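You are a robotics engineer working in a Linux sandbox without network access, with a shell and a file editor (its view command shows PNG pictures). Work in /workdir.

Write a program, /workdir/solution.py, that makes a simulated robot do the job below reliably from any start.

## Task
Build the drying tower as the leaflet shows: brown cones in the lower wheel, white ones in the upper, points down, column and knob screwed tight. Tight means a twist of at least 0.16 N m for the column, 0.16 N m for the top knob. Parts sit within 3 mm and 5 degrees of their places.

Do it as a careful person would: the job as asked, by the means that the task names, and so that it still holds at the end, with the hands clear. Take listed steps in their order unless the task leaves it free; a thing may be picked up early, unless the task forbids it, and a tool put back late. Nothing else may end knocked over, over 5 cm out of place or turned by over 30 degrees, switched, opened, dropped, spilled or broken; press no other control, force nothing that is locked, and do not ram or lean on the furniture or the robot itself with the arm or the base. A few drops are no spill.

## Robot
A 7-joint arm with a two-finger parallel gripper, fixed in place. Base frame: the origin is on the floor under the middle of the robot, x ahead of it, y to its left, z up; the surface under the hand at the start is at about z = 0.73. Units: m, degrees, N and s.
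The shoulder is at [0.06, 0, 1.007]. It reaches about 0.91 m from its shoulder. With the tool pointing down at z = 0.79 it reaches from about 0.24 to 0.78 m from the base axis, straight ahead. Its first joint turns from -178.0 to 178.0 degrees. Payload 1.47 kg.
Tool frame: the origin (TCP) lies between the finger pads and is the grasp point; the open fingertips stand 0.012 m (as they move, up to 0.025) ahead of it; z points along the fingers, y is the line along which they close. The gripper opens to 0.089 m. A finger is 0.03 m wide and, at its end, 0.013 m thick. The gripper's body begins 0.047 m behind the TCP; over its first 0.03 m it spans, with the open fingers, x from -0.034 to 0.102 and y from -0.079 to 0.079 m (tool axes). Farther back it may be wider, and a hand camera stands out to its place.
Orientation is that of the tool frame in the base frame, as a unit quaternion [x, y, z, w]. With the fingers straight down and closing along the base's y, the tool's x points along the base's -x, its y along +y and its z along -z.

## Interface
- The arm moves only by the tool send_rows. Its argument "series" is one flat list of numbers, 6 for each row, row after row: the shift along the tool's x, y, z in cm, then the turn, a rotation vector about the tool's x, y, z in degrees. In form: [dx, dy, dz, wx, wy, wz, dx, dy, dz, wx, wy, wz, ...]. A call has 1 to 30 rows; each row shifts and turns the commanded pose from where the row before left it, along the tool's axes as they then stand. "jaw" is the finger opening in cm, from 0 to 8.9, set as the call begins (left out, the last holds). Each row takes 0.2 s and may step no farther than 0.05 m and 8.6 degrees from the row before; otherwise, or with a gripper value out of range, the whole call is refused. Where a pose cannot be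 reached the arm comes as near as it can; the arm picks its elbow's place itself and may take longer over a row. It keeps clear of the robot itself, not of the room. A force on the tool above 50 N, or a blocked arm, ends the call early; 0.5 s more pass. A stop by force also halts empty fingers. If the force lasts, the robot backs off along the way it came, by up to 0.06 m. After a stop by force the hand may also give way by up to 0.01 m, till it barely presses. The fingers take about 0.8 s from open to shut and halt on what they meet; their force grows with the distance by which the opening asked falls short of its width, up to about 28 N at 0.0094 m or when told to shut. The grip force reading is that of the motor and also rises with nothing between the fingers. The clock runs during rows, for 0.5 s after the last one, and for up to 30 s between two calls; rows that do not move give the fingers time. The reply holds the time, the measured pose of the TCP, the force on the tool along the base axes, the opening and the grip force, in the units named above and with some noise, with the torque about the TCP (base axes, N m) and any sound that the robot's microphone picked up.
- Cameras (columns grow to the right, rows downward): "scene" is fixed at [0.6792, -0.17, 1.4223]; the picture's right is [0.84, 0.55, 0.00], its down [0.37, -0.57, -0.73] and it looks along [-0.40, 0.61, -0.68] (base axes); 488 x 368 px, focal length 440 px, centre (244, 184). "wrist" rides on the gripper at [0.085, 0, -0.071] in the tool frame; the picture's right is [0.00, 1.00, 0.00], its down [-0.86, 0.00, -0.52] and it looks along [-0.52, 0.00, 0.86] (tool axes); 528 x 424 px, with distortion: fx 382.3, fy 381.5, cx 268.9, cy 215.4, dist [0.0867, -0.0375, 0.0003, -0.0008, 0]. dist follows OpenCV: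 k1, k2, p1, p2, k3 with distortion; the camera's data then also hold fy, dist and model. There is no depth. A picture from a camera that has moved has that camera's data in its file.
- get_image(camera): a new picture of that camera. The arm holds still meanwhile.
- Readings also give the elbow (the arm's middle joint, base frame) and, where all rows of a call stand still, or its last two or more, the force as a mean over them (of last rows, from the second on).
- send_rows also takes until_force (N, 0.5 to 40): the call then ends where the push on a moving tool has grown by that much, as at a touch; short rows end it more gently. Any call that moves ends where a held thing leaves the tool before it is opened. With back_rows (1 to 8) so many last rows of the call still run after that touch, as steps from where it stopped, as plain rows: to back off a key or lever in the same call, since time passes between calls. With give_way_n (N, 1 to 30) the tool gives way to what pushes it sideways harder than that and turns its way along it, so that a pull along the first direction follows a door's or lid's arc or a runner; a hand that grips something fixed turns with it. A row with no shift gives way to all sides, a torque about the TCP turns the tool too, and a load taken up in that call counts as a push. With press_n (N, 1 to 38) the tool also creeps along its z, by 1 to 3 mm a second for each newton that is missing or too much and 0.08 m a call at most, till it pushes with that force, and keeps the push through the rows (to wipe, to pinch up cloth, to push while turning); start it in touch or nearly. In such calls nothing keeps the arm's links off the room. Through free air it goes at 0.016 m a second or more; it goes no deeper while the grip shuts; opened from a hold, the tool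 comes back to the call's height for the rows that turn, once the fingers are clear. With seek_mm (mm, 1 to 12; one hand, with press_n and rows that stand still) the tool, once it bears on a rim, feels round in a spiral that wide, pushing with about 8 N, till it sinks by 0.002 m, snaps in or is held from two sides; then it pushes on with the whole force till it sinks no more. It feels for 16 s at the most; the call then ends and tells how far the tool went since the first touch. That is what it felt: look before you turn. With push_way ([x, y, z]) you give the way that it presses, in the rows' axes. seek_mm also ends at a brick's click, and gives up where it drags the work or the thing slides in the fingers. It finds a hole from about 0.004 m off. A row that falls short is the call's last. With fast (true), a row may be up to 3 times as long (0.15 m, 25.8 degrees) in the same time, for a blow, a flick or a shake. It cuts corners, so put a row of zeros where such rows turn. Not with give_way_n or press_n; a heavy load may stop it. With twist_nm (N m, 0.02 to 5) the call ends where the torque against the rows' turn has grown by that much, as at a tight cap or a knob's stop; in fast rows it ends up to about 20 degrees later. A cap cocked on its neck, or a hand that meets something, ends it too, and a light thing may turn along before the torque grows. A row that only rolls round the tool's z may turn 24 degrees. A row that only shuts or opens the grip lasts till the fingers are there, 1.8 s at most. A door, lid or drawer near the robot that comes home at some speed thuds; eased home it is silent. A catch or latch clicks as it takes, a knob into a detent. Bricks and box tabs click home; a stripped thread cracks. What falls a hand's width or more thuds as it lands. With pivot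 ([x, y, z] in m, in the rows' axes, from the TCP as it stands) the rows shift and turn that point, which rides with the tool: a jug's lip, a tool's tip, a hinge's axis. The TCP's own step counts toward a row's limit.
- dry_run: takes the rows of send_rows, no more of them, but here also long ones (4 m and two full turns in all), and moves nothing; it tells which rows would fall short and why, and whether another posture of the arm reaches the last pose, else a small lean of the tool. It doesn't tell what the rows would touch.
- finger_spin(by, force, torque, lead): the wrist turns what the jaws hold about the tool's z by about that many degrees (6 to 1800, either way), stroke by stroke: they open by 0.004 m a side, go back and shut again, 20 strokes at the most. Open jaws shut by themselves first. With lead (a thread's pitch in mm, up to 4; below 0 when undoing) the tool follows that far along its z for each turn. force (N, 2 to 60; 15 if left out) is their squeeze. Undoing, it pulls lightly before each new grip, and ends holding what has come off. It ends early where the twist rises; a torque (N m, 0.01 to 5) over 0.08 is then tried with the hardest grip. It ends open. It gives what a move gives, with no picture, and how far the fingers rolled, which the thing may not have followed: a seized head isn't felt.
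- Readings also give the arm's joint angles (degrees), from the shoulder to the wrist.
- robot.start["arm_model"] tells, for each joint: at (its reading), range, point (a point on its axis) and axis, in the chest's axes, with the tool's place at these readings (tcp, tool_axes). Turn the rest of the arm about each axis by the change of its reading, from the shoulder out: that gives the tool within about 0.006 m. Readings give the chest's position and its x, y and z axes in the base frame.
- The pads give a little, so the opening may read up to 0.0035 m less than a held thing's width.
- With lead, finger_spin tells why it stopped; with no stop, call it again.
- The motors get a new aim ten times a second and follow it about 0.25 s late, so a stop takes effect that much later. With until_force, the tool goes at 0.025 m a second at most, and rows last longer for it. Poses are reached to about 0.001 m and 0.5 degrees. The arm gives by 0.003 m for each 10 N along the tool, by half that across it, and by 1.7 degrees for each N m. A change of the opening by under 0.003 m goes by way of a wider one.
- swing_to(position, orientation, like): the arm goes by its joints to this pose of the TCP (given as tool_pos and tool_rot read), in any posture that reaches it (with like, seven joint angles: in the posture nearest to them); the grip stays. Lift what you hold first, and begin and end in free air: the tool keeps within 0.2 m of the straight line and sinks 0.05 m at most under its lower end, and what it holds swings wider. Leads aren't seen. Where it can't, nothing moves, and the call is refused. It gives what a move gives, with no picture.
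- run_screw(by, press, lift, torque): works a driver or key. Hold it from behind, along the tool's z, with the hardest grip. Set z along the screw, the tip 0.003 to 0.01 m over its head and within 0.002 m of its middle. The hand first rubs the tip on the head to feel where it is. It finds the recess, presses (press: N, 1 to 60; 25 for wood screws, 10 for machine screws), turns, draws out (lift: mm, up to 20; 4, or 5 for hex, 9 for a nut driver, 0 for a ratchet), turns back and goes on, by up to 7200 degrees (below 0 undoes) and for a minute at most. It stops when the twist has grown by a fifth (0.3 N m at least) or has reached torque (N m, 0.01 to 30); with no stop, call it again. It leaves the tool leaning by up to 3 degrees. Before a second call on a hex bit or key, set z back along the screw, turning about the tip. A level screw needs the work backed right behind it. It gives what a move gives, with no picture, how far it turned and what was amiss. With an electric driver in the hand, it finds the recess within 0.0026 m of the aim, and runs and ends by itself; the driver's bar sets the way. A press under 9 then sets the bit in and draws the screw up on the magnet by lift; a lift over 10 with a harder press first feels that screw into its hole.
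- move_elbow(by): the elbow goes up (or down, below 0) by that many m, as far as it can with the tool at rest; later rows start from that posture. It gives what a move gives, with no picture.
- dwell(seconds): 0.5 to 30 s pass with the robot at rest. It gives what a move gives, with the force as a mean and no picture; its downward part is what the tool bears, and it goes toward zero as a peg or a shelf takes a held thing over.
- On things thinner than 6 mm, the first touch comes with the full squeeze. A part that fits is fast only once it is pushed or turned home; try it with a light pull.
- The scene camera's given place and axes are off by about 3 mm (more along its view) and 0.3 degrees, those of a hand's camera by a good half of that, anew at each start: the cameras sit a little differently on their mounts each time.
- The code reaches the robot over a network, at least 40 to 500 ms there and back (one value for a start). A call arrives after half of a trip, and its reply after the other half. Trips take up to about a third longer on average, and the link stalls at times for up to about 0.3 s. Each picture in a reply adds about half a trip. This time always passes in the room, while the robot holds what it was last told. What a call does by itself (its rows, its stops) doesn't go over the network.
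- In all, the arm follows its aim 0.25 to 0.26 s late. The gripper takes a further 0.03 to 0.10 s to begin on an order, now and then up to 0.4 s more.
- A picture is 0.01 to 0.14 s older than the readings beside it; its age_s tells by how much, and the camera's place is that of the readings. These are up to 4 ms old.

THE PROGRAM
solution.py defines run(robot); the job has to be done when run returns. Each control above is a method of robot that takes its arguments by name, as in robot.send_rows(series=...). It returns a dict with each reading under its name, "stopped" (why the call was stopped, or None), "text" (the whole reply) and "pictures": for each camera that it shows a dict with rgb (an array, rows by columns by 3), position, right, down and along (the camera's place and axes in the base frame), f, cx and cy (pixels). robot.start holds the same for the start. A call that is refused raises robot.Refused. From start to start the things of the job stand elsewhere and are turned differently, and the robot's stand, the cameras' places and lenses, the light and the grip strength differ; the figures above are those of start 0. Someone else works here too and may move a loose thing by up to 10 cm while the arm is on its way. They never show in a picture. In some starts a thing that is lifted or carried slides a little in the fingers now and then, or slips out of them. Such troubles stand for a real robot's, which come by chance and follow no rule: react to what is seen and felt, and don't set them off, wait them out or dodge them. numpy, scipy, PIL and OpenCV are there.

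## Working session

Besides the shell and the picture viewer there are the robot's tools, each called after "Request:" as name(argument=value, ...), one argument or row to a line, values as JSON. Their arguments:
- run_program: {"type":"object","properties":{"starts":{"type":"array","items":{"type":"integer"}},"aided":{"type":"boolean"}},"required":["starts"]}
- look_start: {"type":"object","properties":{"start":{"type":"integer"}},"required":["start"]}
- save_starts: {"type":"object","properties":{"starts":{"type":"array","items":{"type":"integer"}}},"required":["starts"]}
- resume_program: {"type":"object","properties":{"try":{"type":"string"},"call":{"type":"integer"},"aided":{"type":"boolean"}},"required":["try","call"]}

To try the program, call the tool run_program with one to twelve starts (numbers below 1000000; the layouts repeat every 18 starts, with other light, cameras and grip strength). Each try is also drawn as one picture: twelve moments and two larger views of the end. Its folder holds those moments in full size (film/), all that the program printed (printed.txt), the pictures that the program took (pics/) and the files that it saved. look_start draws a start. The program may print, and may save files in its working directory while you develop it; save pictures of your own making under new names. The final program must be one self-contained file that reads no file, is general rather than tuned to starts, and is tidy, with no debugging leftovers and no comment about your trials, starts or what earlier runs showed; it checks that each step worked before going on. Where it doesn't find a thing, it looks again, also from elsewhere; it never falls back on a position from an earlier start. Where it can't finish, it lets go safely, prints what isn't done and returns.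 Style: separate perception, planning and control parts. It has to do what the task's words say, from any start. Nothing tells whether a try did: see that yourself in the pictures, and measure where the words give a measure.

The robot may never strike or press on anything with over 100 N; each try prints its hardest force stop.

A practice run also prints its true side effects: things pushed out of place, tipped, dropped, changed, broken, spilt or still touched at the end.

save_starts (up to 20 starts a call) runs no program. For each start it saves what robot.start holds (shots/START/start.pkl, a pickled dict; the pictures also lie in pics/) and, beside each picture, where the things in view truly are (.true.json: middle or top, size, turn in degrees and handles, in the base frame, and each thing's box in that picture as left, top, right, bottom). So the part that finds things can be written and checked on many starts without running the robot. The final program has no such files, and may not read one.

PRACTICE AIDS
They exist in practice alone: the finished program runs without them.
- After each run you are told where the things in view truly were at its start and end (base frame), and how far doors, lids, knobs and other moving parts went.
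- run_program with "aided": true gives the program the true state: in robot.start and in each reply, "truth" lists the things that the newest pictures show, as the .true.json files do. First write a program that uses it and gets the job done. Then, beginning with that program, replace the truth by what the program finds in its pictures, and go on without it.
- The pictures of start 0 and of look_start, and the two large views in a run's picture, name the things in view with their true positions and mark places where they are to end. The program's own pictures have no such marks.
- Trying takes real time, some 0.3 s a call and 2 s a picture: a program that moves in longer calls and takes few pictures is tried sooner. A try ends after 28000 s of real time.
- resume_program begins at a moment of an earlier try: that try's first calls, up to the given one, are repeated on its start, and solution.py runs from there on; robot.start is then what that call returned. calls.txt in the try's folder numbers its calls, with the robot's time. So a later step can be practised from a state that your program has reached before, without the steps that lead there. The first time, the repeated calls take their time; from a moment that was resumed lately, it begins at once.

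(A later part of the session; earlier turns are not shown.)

```bash
cd /workdir; ls; wc -l src/*.py dev/*.py; cat src/p1_kit.py
```

```text
build.sh
dev
pics
runs
shots
solution.py
src
start0
tmp
  310 src/p1_kit.py
  186 src/p2_see.py
  329 src/p3_map.py
  257 src/p4_plan.py
  113 src/p5_arm.py
  265 src/p6_job.py
   48 dev/base.py
   80 dev/debug.py
   28 dev/exp1.py
   11 dev/exp2.py
    6 dev/exp3.py
   31 dev/main_data.py
   11 dev/spy.py
 1675 total
"""Builds the cone drying tower.

The file has five parts: the shapes of the kit and the hand, perception (pictures to poses),
planning (poses to grasps and ways), control (the robot's calls) and the job itself.
Lengths are in metres, angles in degrees, poses in the robot's base frame.
"""
import functools
import itertools
from dataclasses import dataclass, field, replace

import cv2
import numpy as np
from scipy.optimize import least_squares
from scipy.spatial.transform import Rotation

# ======================================================================================
# Shapes of the kit and of the hand
# ======================================================================================

TABLE = 0.73
UP = np.array([0.0, 0.0, 1.0])
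SHOULDER = np.array([0.06, 0.0])


def unit(vector):
    return vector / np.maximum(np.linalg.norm(vector, axis=-1, keepdims=True), 1e-12)


def heading(angle):
    """The level unit vector at this angle from the base's x."""
    return np.array([np.cos(np.radians(angle)), np.sin(np.radians(angle)), 0.0])


def bearing(vector):
    return float(np.degrees(np.arctan2(vector[1], vector[0])))


def azimuth(point):
    return bearing(point[:2] - SHOULDER)


def reach_of(point):
    return level_distance(point, SHOULDER)


def wrap(angle, period=360.0):
    return (angle + period / 2) % period - period / 2


def about_z(angle):
    return Rotation.from_euler("z", angle, degrees=True)


def at_height(point, z):
    return np.array([point[0], point[1], z])


def level_distance(a, b):
    return float(np.hypot(a[0] - b[0], a[1] - b[1]))


def circle(radius, height, count):
    angles = np.linspace(0, 2 * np.pi, count, endpoint=False)
    return np.c_[radius * np.cos(angles), radius * np.sin(angles), np.full(count, height)]


@dataclass(frozen=True)
class Pose:
    position: np.ndarray
    rotation: Rotation = field(default_factory=Rotation.identity)

    def __mul__(self, other):
        return Pose(self.apply(other.position), self.rotation * other.rotation)

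    def apply(self, points):
        return self.rotation.apply(points) + self.position

    def inverse(self):
        back = self.rotation.inv()
        return Pose(-back.apply(self.position), back)

    def shifted(self, offset):
        return Pose(self.position + offset, self.rotation)

    @property
    def axis(self):
        return self.rotation.apply(UP)

    @property
    def yaw(self):
        return bearing(self.rotation.apply([1.0, 0.0, 0.0]))

    @property
    def lean(self):
        return float(np.degrees(np.arccos(np.clip(self.axis[2], -1, 1))))


class Turned:
    """A turned part: (height, radius) pairs from its underside up, and the rims of its holes."""

    def __init__(self, name, profile, rims=()):
        self.name = name
        self.profile = np.array(profile)
        self.rims = [(0.0, 0.0, h, r) for h, r in profile] + list(rims)
        self.height, self.radius = self.profile.max(axis=0)
        corners = np.vstack([self.profile, [self.height, 0.0]])
        rings = np.vstack([np.linspace(a, b, int(np.linalg.norm(b - a) / 0.007) + 2)
                           for a, b in zip(corners, corners[1:])])
        self.skin = np.vstack([circle(r, h, max(int(r * 900), 6)) for h, r in rings])

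    def distance(self, points):
        """Distance of points in the part's frame from its surface, below zero inside."""
        h, r = points[..., 2], np.hypot(points[..., 0], points[..., 1])
        nearest = np.full(h.shape, np.inf)
        for (h0, r0), (h1, r1) in zip(self.profile, self.profile[1:]):
            if h1 > h0:
                sideways = r - np.interp(h, [h0, h1], [r0, r1])
                nearest = np.minimum(nearest, box_distance([sideways, np.maximum(h0 - h, h - h1)]))
        return nearest

    def edges(self, eye):
        """Points and tangents of the rims and of the flanks' outlines as seen from the eye."""
        points, tangents = [], []
        for x, y, h, r in self.rims:
            count = int(np.clip(r * 2500, 24, 90))
            points.append(circle(r, h, count) + [x, y, 0.0])
            tangents.append(np.cross(UP, circle(1.0, 0.0, count)))
        for (h0, r0), (h1, r1) in zip(self.profile, self.profile[1:]):
            if h1 - h0 < 0.008:
                continue
            slope = (r1 - r0) / (h1 - h0)
            cosine = (r0 + slope * (eye[2] - h0)) / max(np.hypot(eye[0], eye[1]), 1e-6)
            if abs(cosine) >= 1:
                continue
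            h = np.arange(h0 + 0.002, h1 - 0.001, 0.002)
            for side in (-1, 1):
                out = heading(bearing(eye) + side * np.degrees(np.arccos(cosine)))
                points.append(np.outer(r0 + slope * (h - h0), out) + np.outer(h, UP))
                tangents.append(np.tile(UP + slope * out, (len(h), 1)))
        return np.vstack(points), np.vstack(tangents)


class Slab:
    """A box that stands on its underside."""

    def __init__(self, name, length, width, height):
        self.name = name
        self.half = np.array([length, width, height]) / 2
        self.height, self.radius = height, float(np.hypot(length, width)) / 2
        x, y = (np.linspace(-half, half, int(half / 0.0035)) for half in self.half[:2])
        self.skin = np.array(list(itertools.product(x, y, [height])))

    def distance(self, points):
        excess = np.abs(points - self.half[2] * UP) - self.half
        return box_distance([excess[..., 0], excess[..., 1], excess[..., 2]])

    def edges(self, eye):
        corners = np.array([(-1, -1, 2), (1, -1, 2), (1, 1, 2), (-1, 1, 2)]) * self.half
        points, tangents = [], []
        for a, b in zip(corners, np.roll(corners, -1, axis=0)):
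            for drop in (0.0, self.height):
                points.append(np.linspace(a, b, 26)[1:-1] - drop * UP)
                tangents.append(np.tile(unit(b - a), (24, 1)))
        return np.vstack(points), np.vstack(tangents)


def box_distance(excess):
    """Signed distance from a box, given by how far a point lies beyond it along each axis."""
    excess = np.array(excess)
    return np.sqrt((np.maximum(excess, 0) ** 2).sum(axis=0)) + np.minimum(excess.max(axis=0), 0)


@dataclass(eq=False)
class Body:
    shape: object
    pose: Pose

    @property
    def position(self):
        return self.pose.position

    def point(self, height):
        return self.pose.apply(height * UP)

    def spun(self, angle):
        return Body(self.shape, self.pose * Pose(np.zeros(3), about_z(angle)))

    def distance(self, points):
        local = (points - self.position) @ self.pose.rotation.as_matrix()
        return self.shape.distance(local)


class Group:
    """The shape of several bodies that move as one, in the frame of the first."""

    def __init__(self, bodies):
        self.members = [Body(body.shape, bodies[0].pose.inverse() * body.pose) for body in bodies]
        self.name, self.radius = bodies[0].shape.name, bodies[0].shape.radius
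        self.height = max(member.point(member.shape.height)[2] for member in self.members)

    def distance(self, points):
        return np.min([member.distance(points) for member in self.members], axis=0)

    def edges(self, eye):
        found = [(member.pose, *member.shape.edges(member.pose.inverse().apply(eye))) for member in self.members]
        return (np.vstack([pose.apply(points) for pose, points, _ in found]),
                np.vstack([pose.rotation.apply(tangents) for pose, _, tangents in found]))


HOLE_CIRCLE, HOLE_STEP, DISC = 0.046, 72.0, 0.024
WHEEL_HOLES = [HOLE_CIRCLE * heading(k * HOLE_STEP) + DISC * UP for k in range(5)]
FOOT = Turned("foot", [(0, .07), (.01, .07), (.01, .016), (.02, .016), (.02, .005), (.059, .005),
                       (.059, .004), (.0705, .004)])
WHEEL = Turned("wheel", [(0, .06), (DISC, .06), (DISC, .016), (.04, .016)],
               [(0, 0, .04, .0054)] + [(*hole, .006) for hole in WHEEL_HOLES])
COLUMN = Turned("column", [(0, .013), (.02, .013), (.02, .012), (.0625, .012), (.0625, .005),
                           (.1015, .005), (.1015, .004), (.1125, .004)])
KNOB = Turned("knob", [(0, .011), (.006, .011), (.006, .0147), (.018, .0147), (.0222, .0127)])
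BROWN = Turned("brown cone", [(0, .003), (.084, .006)])
WHITE = Turned("white cone", [(0, .003), (.084, .006)])
BLOCK = Slab("carrying block", 0.198, 0.098, 0.03)
BLOCK_SLOTS = [np.array([0.038 * i, side * 0.0225, 0.008]) for side in (-1, 1) for i in range(-2, 3)]


@dataclass(frozen=True)
class Step:
    """A part as the leaflet mounts it. It meets its stud or hole by `entry` above its final height."""

    shape: Turned
    height: float
    entry: float
    torque: float = 0.0


STEPS = [Step(WHEEL, 0.020, 0.0505), Step(COLUMN, 0.060, 0.0105, torque=0.28), *[Step(BROWN, 0.023, 0.021)] * 5,
         Step(WHEEL, 0.122, 0.0505), Step(KNOB, 0.162, 0.0105, torque=0.23), *[Step(WHITE, 0.125, 0.021)] * 5]
WHEEL_STEPS = [number for number, step in enumerate(STEPS) if step.shape is WHEEL]


@dataclass(frozen=True)
class Tower:
    """The tower so far: where it stands, the hole that each mounted part took, how its wheels are turned."""

    position: np.ndarray
    holes: tuple = ()
    yaws: tuple = (0.0, 0.0)

    @property
    def done(self):
        return len(self.holes)

    @property
    def level(self):
        """Which wheel is the uppermost so far."""
        return int(self.done > WHEEL_STEPS[1])

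    def bodies(self):
        return [Body(FOOT, Pose(self.position)),
                *(Body(STEPS[number].shape, self.place(number, hole)) for number, hole in enumerate(self.holes))]

    @property
    def disc(self):
        """The uppermost wheel, or the foot while there is none."""
        return [body for body in self.bodies if body.shape in (FOOT, WHEEL)][-1]

    @property
    def cones(self):
        """The cones in the uppermost wheel."""
        return [body for body in self.bodies[self.bodies.index(self.disc):] if body.shape in (BROWN, WHITE)]

    def place(self, number, hole=None):
        turn = about_z(self.yaws[number >= WHEEL_STEPS[1]])
        aside = 0.0 if hole is None else turn.apply(at_height(WHEEL_HOLES[hole], 0.0))
        return Pose(self.position + STEPS[number].height * UP + aside, turn)

    def open_holes(self):
        """The holes that the next part may take; None stands for the tower's axis."""
        if STEPS[self.done].shape not in (BROWN, WHITE):
            return [None]
        return [hole for hole in range(5) if hole not in self.holes[WHEEL_STEPS[self.level]:]]

    def turned(self, level, yaw):
        return replace(self, yaws=(*self.yaws[:level], yaw, *self.yaws[level + 1:]))


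def fingertip(opening):
    """How far the fingertips stand ahead of the TCP."""
    return -0.030 + float(np.sqrt(0.055 ** 2 - (opening / 2 - 0.009) ** 2))


def finger_boxes(opening):
    """The fingers as boxes in the tool frame, each as its ranges in x, y and z."""
    tip, inner = fingertip(opening), opening / 2
    steps = [(0.015, 0.008, 0.0, 0.02), (0.015, 0.013, 0.018, 0.05), (0.017, 0.024, 0.04, 0.075)]
    return [((-half, half), (side * inner, side * (inner + thick)), (tip - far, tip - near))
            for side in (-1, 1) for half, thick, near, far in steps]


def hand_boxes(opening):
    """The fingers, their links, the gripper's body, the box on its back, the camera and the wrist."""
    links = opening / 2 + 0.035
    return finger_boxes(opening) + [((-0.018, 0.018), (-links, -opening / 2), (-0.047, -0.03)),
                                    ((-0.018, 0.018), (opening / 2, links), (-0.047, -0.03)),
                                    ((-0.012, 0.012), (-0.082, 0.082), (-0.1, -0.045)),
                                    ((-0.034, 0.034), (-0.053, 0.053), (-0.1, -0.047)),
                                    ((-0.059, -0.03), (-0.018, 0.018), (-0.125, -0.078)),
                                    ((0.068, 0.107), (-0.016, 0.016), (-0.105, -0.062)),
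                                    ((0.03, 0.085), (-0.008, 0.008), (-0.135, -0.085)),
                                    ((-0.042, 0.042), (-0.056, 0.056), (-0.3, -0.1))]
```

```bash
cd /workdir; cat src/p2_see.py src/p3_map.py
```

```text
# ======================================================================================
# Perception
# ======================================================================================

class View:
    """One picture with its camera. The mount is the camera's offset from its given pose."""

    def __init__(self, picture, mount=np.zeros(6), tool=None, opening=None):
        self.image = cv2.GaussianBlur(np.asarray(picture["rgb"], np.float32), (0, 0), 0.7)
        self.focal = np.array([picture["f"], picture.get("fy", picture["f"])])
        self.centre = np.array([picture["cx"], picture["cy"]])
        self.distortion = picture.get("dist", [0.0] * 5)
        axes = np.column_stack([picture["right"], picture["down"], picture["along"]])
        self.given = Pose(np.array(picture["position"], float), Rotation.from_matrix(axes))
        self.tool = tool
        self.remount(mount)
        self.clear = np.zeros(self.image.shape[:2], np.float32)
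        self.clear[3:-3, 3:-3] = 1
        if tool is not None:
            for box in finger_boxes(opening):
                corners = self.project(tool.apply(list(itertools.product(*box))))
                hull = cv2.convexHull(np.round(corners).astype(np.int32))
                cv2.fillConvexPoly(self.clear, hull, 0)
                cv2.polylines(self.clear, [hull], True, 0, 7 if mount.any() else 25)

    def remount(self, mount):
        pose = self.given * Pose(mount[:3], Rotation.from_rotvec(mount[3:]))
        self.eye, self.axes = pose.position, pose.rotation.as_matrix()

    def project(self, points):
        local = (points - self.eye) @ self.axes
        depth = np.maximum(local[..., 2], 1e-3)
        x, y = local[..., 0] / depth, local[..., 1] / depth
        k1, k2, p1, p2, k3 = self.distortion
        r2 = np.minimum(x * x + y * y, 1.5)
        gain = 1 + r2 * (k1 + r2 * (k2 + r2 * k3))
        bent = np.stack([x * gain + 2 * p1 * x * y + p2 * (r2 + 2 * x * x),
                         y * gain + 2 * p2 * x * y + p1 * (r2 + 2 * y * y)], axis=-1)
        return bent * self.focal + self.centre


def sample(image, pixels):
    """Values of an image at pixel positions (any shape, ending in 2); zero outside it."""
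    pixels = np.clip(pixels, -1e4, 1e4).astype(np.float32)
    grid = pixels.reshape(len(pixels), -1, 2)
    return cv2.remap(image, grid, None, cv2.INTER_LINEAR).reshape(pixels.shape[:-1] + image.shape[2:])


def in_sight(view, points, bodies):
    """Which points neither the fingers nor any of the bodies hide."""
    free = sample(view.clear, view.project(points)) > 0.99
    rays = unit(view.eye - points)
    along = points[:, None] + rays[:, None] * np.arange(0.002, 0.2, 0.003)[:, None]
    for body in bodies:
        middle = body.point(body.shape.height / 2) - points
        near = np.linalg.norm(np.cross(middle, rays), axis=1) < np.hypot(body.shape.radius, body.shape.height / 2)
        near &= free
        if near.any():
            free[near] = body.distance(along[near]).min(axis=1) > -0.0002
    return free


class Outline:
    """The visible edges of a body in one view, with the picture's contrast across each."""

    STEP = 0.5

    def __init__(self, view, body, others, reach):
        self.view = view
        local, tangents = body.shape.edges(body.pose.inverse().apply(view.eye))
        points = body.pose.apply(local)
        keep = in_sight(view, points, [body, *others])
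        self.local, points = local[keep], points[keep]
        self.pixels = view.project(points)
        self.offsets = np.arange(-reach - 1, reach + 1.01, self.STEP)
        if not keep.any():
            self.normals, self.contrast = self.pixels, np.zeros((0, len(self.offsets)))
            return
        along = unit(view.project(points + 1e-4 * body.pose.rotation.apply(tangents[keep])) - self.pixels)
        self.normals = along[:, ::-1] * [1, -1]
        line = self.pixels[:, None] + self.normals[:, None] * self.offsets[:, None]
        colours = sum(sample(view.image, line + k * along[:, None]) for k in (-1, 0, 1)) / 3
        slope = np.linalg.norm(np.gradient(colours, self.STEP, axis=1), axis=2)
        self.contrast = slope / (colours.mean(axis=(1, 2))[:, None] + 30) * (sample(view.clear, line) > 0.99)

    def moved(self, pose):
        """How far each edge point moves across its edge, in pixels, if the body has this pose."""
        return ((self.view.project(pose.apply(self.local)) - self.pixels) * self.normals).sum(axis=1)

    def agreement(self, moves):
        """Summed contrast for each column of edge movements."""
        scaled = self.contrast / (self.contrast.max(axis=1, keepdims=True) + 0.04)
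        index = np.round((moves - self.offsets[0]) / self.STEP).astype(int)
        return np.take_along_axis(scaled, np.clip(index, 0, len(self.offsets) - 1), axis=1).sum(axis=0)

    def peaks(self):
        """Offset of the likeliest edge from each point, and how much that edge counts."""
        left, middle, right = self.contrast[:, :-2], self.contrast[:, 1:-1], self.contrast[:, 2:]
        nearness = np.exp(-(self.offsets[1:-1] / self.offsets[-1]) ** 2)
        merit = middle * nearness * (middle > left) * (middle >= right) * (left > 0) * (right > 0)
        rows, best = np.arange(len(merit)), merit.argmax(axis=1)
        a, b, c = left[rows, best], middle[rows, best], right[rows, best]
        offset = self.offsets[1:-1][best] + self.STEP * np.clip((c - a) / (4 * b - 2 * a - 2 * c + 1e-9), -1, 1)
        return offset, (merit[rows, best] > 0) * b ** 2 / (b ** 2 + 0.04 ** 2)


def nudged(pose, change, pivot):
    """The pose shifted by change[:3] and turned by the rotation vector change[3:] about the pivot."""
    turn = Rotation.from_rotvec(change[3:])
    return Pose(pivot + turn.apply(pose.position - pivot) + change[:3], turn * pose.rotation)


SLIDE = np.diag([0.01, 0.01, 0, 0, 0, 0])[:2]
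SLIDE_AND_SPIN = np.diag([0.01, 0.01, 0, 0, 0, 0.3])[[0, 1, 5]]
ANY_WAY = np.diag([0.01, 0.01, 0.01, 0.2, 0.2, 0.2])


def search(views, body, ways, extent, others=(), pivot=None, reach=24):
    """The best match of the body's edges on a grid of changes: each way, times -extent to extent."""
    pivot = body.position if pivot is None else pivot
    grid = np.array(list(itertools.product(np.linspace(-extent, extent, 41), repeat=len(ways))))
    total = np.zeros(len(grid))
    for view in views:
        outline = Outline(view, body, others, reach)
        if len(outline.local):
            rates = np.column_stack([outline.moved(nudged(body.pose, 0.01 * way, pivot)) / 0.01 for way in ways])
            total += outline.agreement(rates @ grid.T)
    best = grid[np.argmax(total - 1e-3 * np.abs(grid).sum(axis=1))]
    return replace(body, pose=nudged(body.pose, best @ ways, pivot))


def fit(views, body, ways, others=(), pivot=None, reaches=(4, 3, 2, 2)):
    """Fits the body to the edges near its outline. Each way is a change of pose of likely size.

    Returns the fitted body and the share of its visible edges that the pictures confirm.
    """
    pivot = body.position if pivot is None else pivot
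    start, amounts, share = body.pose, np.zeros(len(ways)), 0.0
    for reach in reaches:
        outlines = [o for o in (Outline(v, body, others, reach) for v in views) if len(o.local)]
        if sum(len(o.local) for o in outlines) < 12:
            return body, 0.0
        offsets, weights = map(np.concatenate, zip(*(o.peaks() for o in outlines)))
        trials = [nudged(start, (amounts + 0.01 * e) @ ways, pivot) for e in np.eye(len(ways))]
        rates = np.column_stack([np.concatenate([o.moved(p) for o in outlines]) / 0.01 for p in trials])
        step = np.zeros(len(ways))
        for _ in range(6):
            trust = weights / (1 + ((rates @ step - offsets) / (0.35 * reach)) ** 2) ** 2
            step = np.linalg.solve(rates.T @ (trust[:, None] * rates) + np.eye(len(ways)),
                                   rates.T @ (trust * offsets) - amounts)
        amounts += step
        body = replace(body, pose=nudged(start, amounts @ ways, pivot))
        share = float(np.mean(weights * (np.abs(rates @ step - offsets) < 1.0)))
    return body, share


def calibrate(sightings):
    """The hand camera's offset from its given pose, from views of upright bodies on the table.

    Each sighting is a body and the views that show it. Returns None if too few edges were found.
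    """
    marks = []
    for number, (body, views) in enumerate(sightings):
        for view in views:
            single = search([view], body, SLIDE, 0.8)
            single, share = fit([view], single, ANY_WAY[[0, 1, 2, 5]])
            outline = Outline(view, single, (), 2)
            if share > 0.35 and len(outline.local) > 60:
                offsets, weights = outline.peaks()
                marks.append((number, view, single.pose.rotation.apply(outline.local), outline.normals,
                              outline.pixels + outline.normals * offsets[:, None], np.sqrt(weights)))
    if len(marks) < 4:
        return None
    scale = np.array([0.003] * 3 + [0.004] * 3)

    def misfit(values):
        errors = [values[:6]]
        for number, view, points, normals, pixels, weights in marks:
            view.remount(values[:6] * scale)
            place = sightings[number][0].position + 0.003 * np.append(values[6 + 2 * number:][:2], 0)
            errors.append(((view.project(points + place) - pixels) * normals).sum(axis=1) * weights)
        return np.concatenate(errors)

    return least_squares(misfit, np.zeros(6 + 2 * len(sightings)), loss="soft_l1", f_scale=0.5).x[:6] * scale


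def tints(view):
    """Redness, blueness and lightness of each pixel, as logarithms."""
    red, green, blue = np.moveaxis(np.log(view.image + 4), 2, 0)
    return red - green, blue - green, (red + green + blue) / 3


def table_tint(views):
    """Redness and blueness of the bare table: the commonest warm tint in the pictures."""
    red, blue, light = np.concatenate([np.reshape(tints(v), (3, -1))[:, ::7] for v in views], axis=1)
    warm = (red - blue > 0.15) & (light > np.median(light) - 0.2)
    tint = np.median(red[warm]), np.median(blue[warm])
    for _ in range(3):
        near = warm & (np.hypot(red - tint[0], blue - tint[1]) < 0.1)
        tint = np.median(red[near]), np.median(blue[near])
    return tint


def above(value, limit, softness):
    return np.clip(0.5 + (value - limit) / (2 * softness), 0, 1)


def local_mean(value, weight, default):
    """The weighted mean around each pixel; it tends to the default where there is little weight."""
    return (cv2.blur(value * weight, (91, 91)) + 0.05 * default) / (cv2.blur(weight, (91, 91)) + 0.05)


@functools.lru_cache(maxsize=8)
def materials(view, tint):
    """How much each pixel looks like each material, judged against the table around it."""
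    red, blue, light = tints(view)
    glare = (view.image[..., 0] > 248) & (view.image[..., 2] < view.image[..., 1] - 12)
    red, blue = (red - tint[0]) * ~glare, (blue - tint[1]) * ~glare
    wooden = above(-np.hypot(red / 0.08, blue / 0.1), -1.2, 0.3) * view.clear
    light = light - local_mean(light, wooden, np.average(light, weights=wooden + 1e-3))
    wooden *= above(light, -0.25, 0.1) * ~glare
    red, blue = (value - np.clip(local_mean(value, wooden, 0.0), -0.05, 0.05) * ~glare for value in (red, blue))
    wooden = above(-np.hypot(red / 0.08, blue / 0.1), -1, 0.3)
    colourless = above(red, -0.27, 0.04) * above(-blue, -0.48, 0.05)
    neutral = above(blue - red, 0.17, 0.07) * colourless
    found = {
        "table": wooden * above(light, -0.75, 0.15),
        "blue": above(blue, 0.5, 0.06),
        "green": above(-red, 0.25, 0.04) * above(-blue, -0.3, 0.06),
        "black": neutral * above(-light, 0.62, 0.15),
        "pale": neutral * above(light, -0.62, 0.15),
        "white": above(blue - red, 0.1, 0.06) * colourless,
        "dark wood": above(red, 0.02, 0.03) * above(-light, 0.4, 0.1),
        "brown": above(red - blue, 0.3, 0.06),
    }
    return {name: (value * view.clear).astype(np.float32) for name, value in found.items()}


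class TableMap:
    """Several views of the table, merged on a level grid around the robot."""

    CELL, SPAN, VIEW_SPAN = 0.003, 0.95, 0.45

    def __init__(self, views, tint):
        self.views = views
        self.materials = [materials(view, tint) for view in views]
        eyes = np.array([view.eye[:2] for view in views])
        low = np.maximum(eyes.min(axis=0) - self.VIEW_SPAN, SHOULDER - self.SPAN)
        high = np.minimum(eyes.max(axis=0) + self.VIEW_SPAN, SHOULDER + self.SPAN)
        self.cells = np.stack(np.meshgrid(*(np.arange(a, b, self.CELL) for a, b in zip(low, high))), axis=-1)
        self.pixels = {}

    def index(self, points):
        """Row and column of the cells under these points."""
        cell = np.round((points[..., :2] - self.cells[0, 0]) / self.CELL).astype(int)
        cell = np.clip(cell, 0, np.array(self.cells.shape[1::-1]) - 1)
        return cell[..., 1], cell[..., 0]

    def layers(self, material, height):
        """For each view: the material and the visibility on a plane this high over the table."""
        if height not in self.pixels:
            plane = np.dstack([self.cells, np.full(self.cells.shape[:2], TABLE + height)])
            self.pixels[height] = [view.project(plane).astype(np.float32) for view in self.views]
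        return [(sample(found[material], pixels), sample(view.clear, pixels))
                for view, found, pixels in zip(self.views, self.materials, self.pixels[height])]

    def share(self, material, height, kernel):
        """The material's share under the kernel at each cell; it fades where little was seen."""
        amount, seen = np.sum(self.layers(material, height), axis=0)
        kernel = kernel.astype(np.float32) / kernel.sum()
        return cv2.filter2D(amount, -1, kernel) / np.maximum(cv2.filter2D(seen, -1, kernel), 0.7)

    def stencil(self, radius):
        ticks = np.arange(-int(radius / self.CELL), int(radius / self.CELL) + 1) * self.CELL
        return np.meshgrid(ticks, ticks)

    def ring(self, material, height, inner, outer):
        distance = np.hypot(*self.stencil(outer))
        return self.share(material, height, (distance >= inner) & (distance <= outer))

    def peaks(self, score, least, apart):
        """Places on the table where the score peaks, the best first."""
        score, places = score.copy(), []
        while score.max() > least and len(places) < 8:
            row, column = np.unravel_index(score.argmax(), score.shape)
            places.append((at_height(self.cells[row, column], TABLE), float(score.max())))
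            cv2.circle(score, (int(column), int(row)), int(apart / self.CELL), 0, -1)
        return places

    def candidates(self, shape, lift=0.0):
        """Places where the colours suggest that this part stands upright; a wheel may be lifted."""
        if shape is FOOT:
            score = self.ring("green", 0.01, 0.025, 0.07) - self.ring("green", 0.01, 0.073, 0.085)
        elif shape is WHEEL:
            score = self.ring("blue", lift + DISC, 0.022, 0.06) - self.ring("blue", lift + DISC, 0.066, 0.075)
        elif shape is KNOB:
            score = self.ring("black", 0.015, 0, 0.015) * self.ring("table", 0.0, 0.027, 0.04) ** 2
        else:
            metal = self.ring("pale", 0.062, 0, 0.012) + self.ring("pale", 0.1, 0, 0.005)
            score = metal / 2 * self.ring("table", 0.062, 0.022, 0.04) ** 2
        return self.peaks(score, 0.2, max(shape.radius, 0.02))

    def block(self):
        """The pose in which the carrying block best covers the dark wood, and how well."""
        wood, seen = np.sum(self.layers("dark wood", BLOCK.height), axis=0)
        rough = self.ring("dark wood", BLOCK.height, 0, 0.07) * self.ring("table", 0.0, 0.11, 0.14)
        best = (None, 0.0)
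        x, y = self.stencil(BLOCK.radius + 0.02)
        for place, _ in self.peaks(rough, 0.1, 0.12):
            row, column = self.index(place)
            size = len(x) // 2 + 25
            window = np.s_[max(row - size, 0):row + size, max(column - size, 0):column + size]
            for yaw in range(0, 180, 3):
                along, across = (np.abs(x * h[0] + y * h[1]) for h in (heading(yaw), heading(yaw + 90)))
                beyond = np.maximum(along - BLOCK.half[0], across - BLOCK.half[1])
                kernel = (beyond < 0) * 1.0 - ((beyond > 0.003) & (beyond < 0.02))
                score = cv2.filter2D((wood / np.maximum(seen, 1))[window], -1, kernel / (beyond < 0).sum())
                if score.max() > best[1]:
                    cell = self.cells[window][np.unravel_index(score.argmax(), score.shape)]
                    best = (Pose(at_height(cell, TABLE), about_z(yaw)), float(score.max()))
        return best

    def bare(self):
        """The cells where some view shows the table, and the cells that any view shows."""
        table, seen = np.max(self.layers("table", 0.0), axis=0)
        return cv2.medianBlur((table > 0.5).astype(np.uint8), 5) > 0, seen > 0.5


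def colour_share(views, tint, body, material, others=()):
    """How much of the body's visible flank looks like the material; None if it is hidden."""
    values = []
    for view in views:
        heights = np.linspace(0.1, 0.85, 16) * body.shape.height
        points = body.pose.apply(np.outer(heights, UP))
        points = points[in_sight(view, points, others)]
        if len(points):
            values += list(sample(materials(view, tint)[material], view.project(points)))
    return float(np.mean(values)) if len(values) >= 4 else None


CONE_COLOURS = {BROWN: "brown", WHITE: "white"}


def cone_in(views, tint, pose, others):
    """The cone that stands in this pose, or None."""
    shares = {shape: colour_share(views, tint, Body(shape, pose), material, others) or 0.0
              for shape, material in CONE_COLOURS.items()}
    shape = max(shares, key=shares.get)
    return Body(shape, pose) if shares[shape] > 0.35 else None


def spin_to_holes(views, wheel, others=()):
    """The wheel turned so that its holes, open or filled, match the spots of other colour in the pictures."""
    trials = [wheel.spun(angle) for angle in range(0, int(HOLE_STEP), 3)]
    middles = np.array([trial.pose.apply(WHEEL_HOLES) for trial in trials]).reshape(-1, 3)
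    oddness, count = np.zeros(len(trials)), np.zeros(len(trials))
    for view in views:
        seen = in_sight(view, middles, others).reshape(len(trials), -1)
        colours = np.log(sample(view.image, view.project(middles)) + 4).reshape(*seen.shape, 3)
        if seen.any():
            change = colours - np.median(colours[seen], axis=0)
            oddness += (np.minimum(np.maximum(-change.mean(axis=-1), change[..., 0] - change[..., 2]), 0.6) * seen).sum(axis=1)
            count += seen.sum(axis=1)
    return trials[int(np.argmax(oddness / (count + 1)))]


def locate(views, body, others=(), extent=0.8):
    """Finds an upright body near its pose. Returns it and the share of its edges that were confirmed."""
    body = search(views, body, SLIDE, extent, others)
    if body.shape is WHEEL:
        body = spin_to_holes(views, fit(views, body, SLIDE, others)[0], others)
    return fit(views, body, SLIDE_AND_SPIN if body.shape in (WHEEL, BLOCK) else SLIDE, others)


def besides(bodies, body):
    return [other for other in bodies if other is not body]


def follow_tower(views, tower, others, extent=0.4):
    """The tower as the views show it near its last place, and the share of its top's edges confirmed."""
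    members = [tower.disc, *tower.cones]
    others = [*others, *(body for body in tower.bodies if body not in members)]
    top = search(views, Body(Group(members), tower.disc.pose), SLIDE, extent, others)
    top, share = fit(views, top, SLIDE_AND_SPIN, others)
    if tower.disc.shape is WHEEL:
        spun = spin_to_holes(views, top, others)
        if abs(wrap(spun.pose.yaw - top.pose.yaw, HOLE_STEP)) > 3:
            rival = max((fit(views, spun.spun(k * HOLE_STEP), SLIDE_AND_SPIN, others)
                         for k in range(5 if tower.cones else 1)), key=lambda result: result[1])
            top, share = rival if rival[1] > share + 0.02 else (top, share)
        tower = tower.turned(tower.level, top.pose.yaw)
    if level_distance(top.position, tower.position) > 0.0015:
        tower = replace(tower, position=at_height(top.position, TABLE))
    return tower, share


def held_pose(view, held, others):
    """The held body as the picture shows it in the tool frame, and the share of its edges confirmed."""
    across, closing, along = view.tool.rotation.as_matrix().T
    body, pad = Body(held.shape, view.tool * held.pose), view.tool.apply(0.017 * UP)
    still = np.zeros(3)
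    body = search([view], body, np.array([[*along * 0.008, *still]]), 1.0, others)
    ways = [[*across * 0.0001, *still], [*along * 0.003, *still], [*still, *closing * 0.003]]
    if held.shape is WHEEL:
        ways.append([*np.cross(body.pose.axis * 0.1, pad - body.position), *body.pose.axis * 0.1])
    body, share = fit([view], body, np.array(ways), others, pad)
    return Body(held.shape, view.tool.inverse() * body.pose), share


def seated_pose(views, body, others):
    """A mounted body as the views show it: it may ride high or lean."""
    body = search(views, body, ANY_WAY[[2]], 1.2, others)
    return fit(views, body, ANY_WAY[2:5] * 0.3, others)


def find_upright(table, shape, count, others):
    """Up to so many parts of this shape that stand on the table clear of the others, surest first."""
    found = []
    for place, colour in table.candidates(shape):
        if all(other.distance(place + 0.002 * UP) > shape.radius - 0.008 for other in others):
            body, edges = locate(table.views, Body(shape, Pose(place)), others)
            if colour * edges > 0.2:
                found.append((colour * edges, body))
    best = []
    for _, body in sorted(found, key=lambda item: -item[0]):
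        if all(level_distance(body.position, other.position) > 1.5 * shape.radius for other in best):
            best.append(body)
    return best[:count]


def find_block(table, tint):
    """The carrying block and the cones that stand in it; an empty list if it is not found."""
    pose, score = table.block()
    if score < 0.3:
        return []
    block, _ = locate(table.views, Body(BLOCK, pose))
    slots = [block.pose * Pose(slot) for slot in BLOCK_SLOTS]
    cones = [cone_in(table.views, tint, slot, [block, *(Body(WHITE, s) for s in slots if s is not slot)])
             for slot in slots]
    return [block, *(cone for cone in cones if cone)]


def find_tower(table, tower):
    """The tower, at its last place or elsewhere on the table; None if it is not found."""
    lift = tower.disc.position[2] - TABLE if tower else 0.0
    trials = [replace(tower, position=place) if tower else Tower(place)
              for place, _ in table.candidates(tower.disc.shape if tower else FOOT, lift)[:3]]
    best = (0.3, None)
    for trial in [tower] * bool(tower) + trials:
        trial, share = follow_tower(table.views, trial, [], 0.8)
        if share > best[0] + 0.1:
            best = (share, trial)
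    return best[1]


class Surroundings:
    """What the table map tells beyond the known bodies: free room, the front edge, tall things."""

    TALL, LEAN = 0.28, 0.35

    def __init__(self, table, bodies):
        self.table = table
        bare, seen = table.bare()
        floor = np.dstack([table.cells, np.full(bare.shape, TABLE + 0.008)])
        known = np.zeros_like(bare)
        for body in bodies:
            near = np.abs(table.cells - body.position[:2]).max(axis=-1) < body.shape.radius + 0.01
            known[near] |= body.distance(floor[near]) < 0.008
        self.room = cv2.distanceTransform((bare | known).astype(np.uint8), cv2.DIST_L2, 5) * table.CELL
        unknown = cv2.morphologyEx((seen & ~bare & ~known).astype(np.uint8), cv2.MORPH_OPEN, np.ones((11, 11)))
        radii = np.arange(0.15, table.SPAN, 0.01)
        rays = at_height(SHOULDER, TABLE) + circle(1.0, 0.0, 480)[:, None] * radii[:, None]
        inside = np.all((rays[..., :2] > table.cells[0, 0]) & (rays[..., :2] < table.cells[-1, -1]), axis=-1)
        past_edge = np.cumsum((bare | known)[table.index(rays)] & inside, axis=1) > 2
        tall = past_edge & inside & (unknown[table.index(rays)] > 0)
        points = []
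        for height in np.arange(0.0, self.TALL, 0.02):
            solid = (tall & np.roll(tall, int(height * self.LEAN / 0.01), axis=1)).astype(np.uint8)
            points.append(rays[solid > cv2.erode(solid, np.ones((3, 3)))] + height * UP)
        self.tall = np.vstack(points)

    def room_at(self, points):
        """How far the table reaches around these points, apart from the known bodies on it."""
        return self.room[self.table.index(points)]


class Scene:
    """What is known of the table: the tower, the loose parts, the block and the surroundings."""

    def __init__(self):
        self.tower, self.loose, self.tint, self.surroundings = None, [], None, None

    @property
    def bodies(self):
        return (self.tower.bodies if self.tower else []) + self.loose

    def wanted(self, shape):
        """How many parts of this shape are neither mounted nor found."""
        needed = [step for step in STEPS[self.tower.done if self.tower else 0:] if step.shape is shape]
        return len(needed) - sum(body.shape is shape for body in self.loose)

    def survey(self, views):
        """Finds everything anew in views from above. Tells whether the tower and all parts were found."""
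        self.tint = table_tint(views)
        table = TableMap(views, self.tint)
        tower = find_tower(table, self.tower)
        self.tower = tower or self.tower
        self.loose = find_block(table, self.tint)
        for shape in (WHEEL, KNOB, COLUMN):
            if self.wanted(shape):
                self.loose += find_upright(table, shape, self.wanted(shape), self.bodies)
        self.surroundings = Surroundings(table, self.bodies)
        return bool(tower) and all(self.wanted(step.shape) <= 0 for step in STEPS)
```

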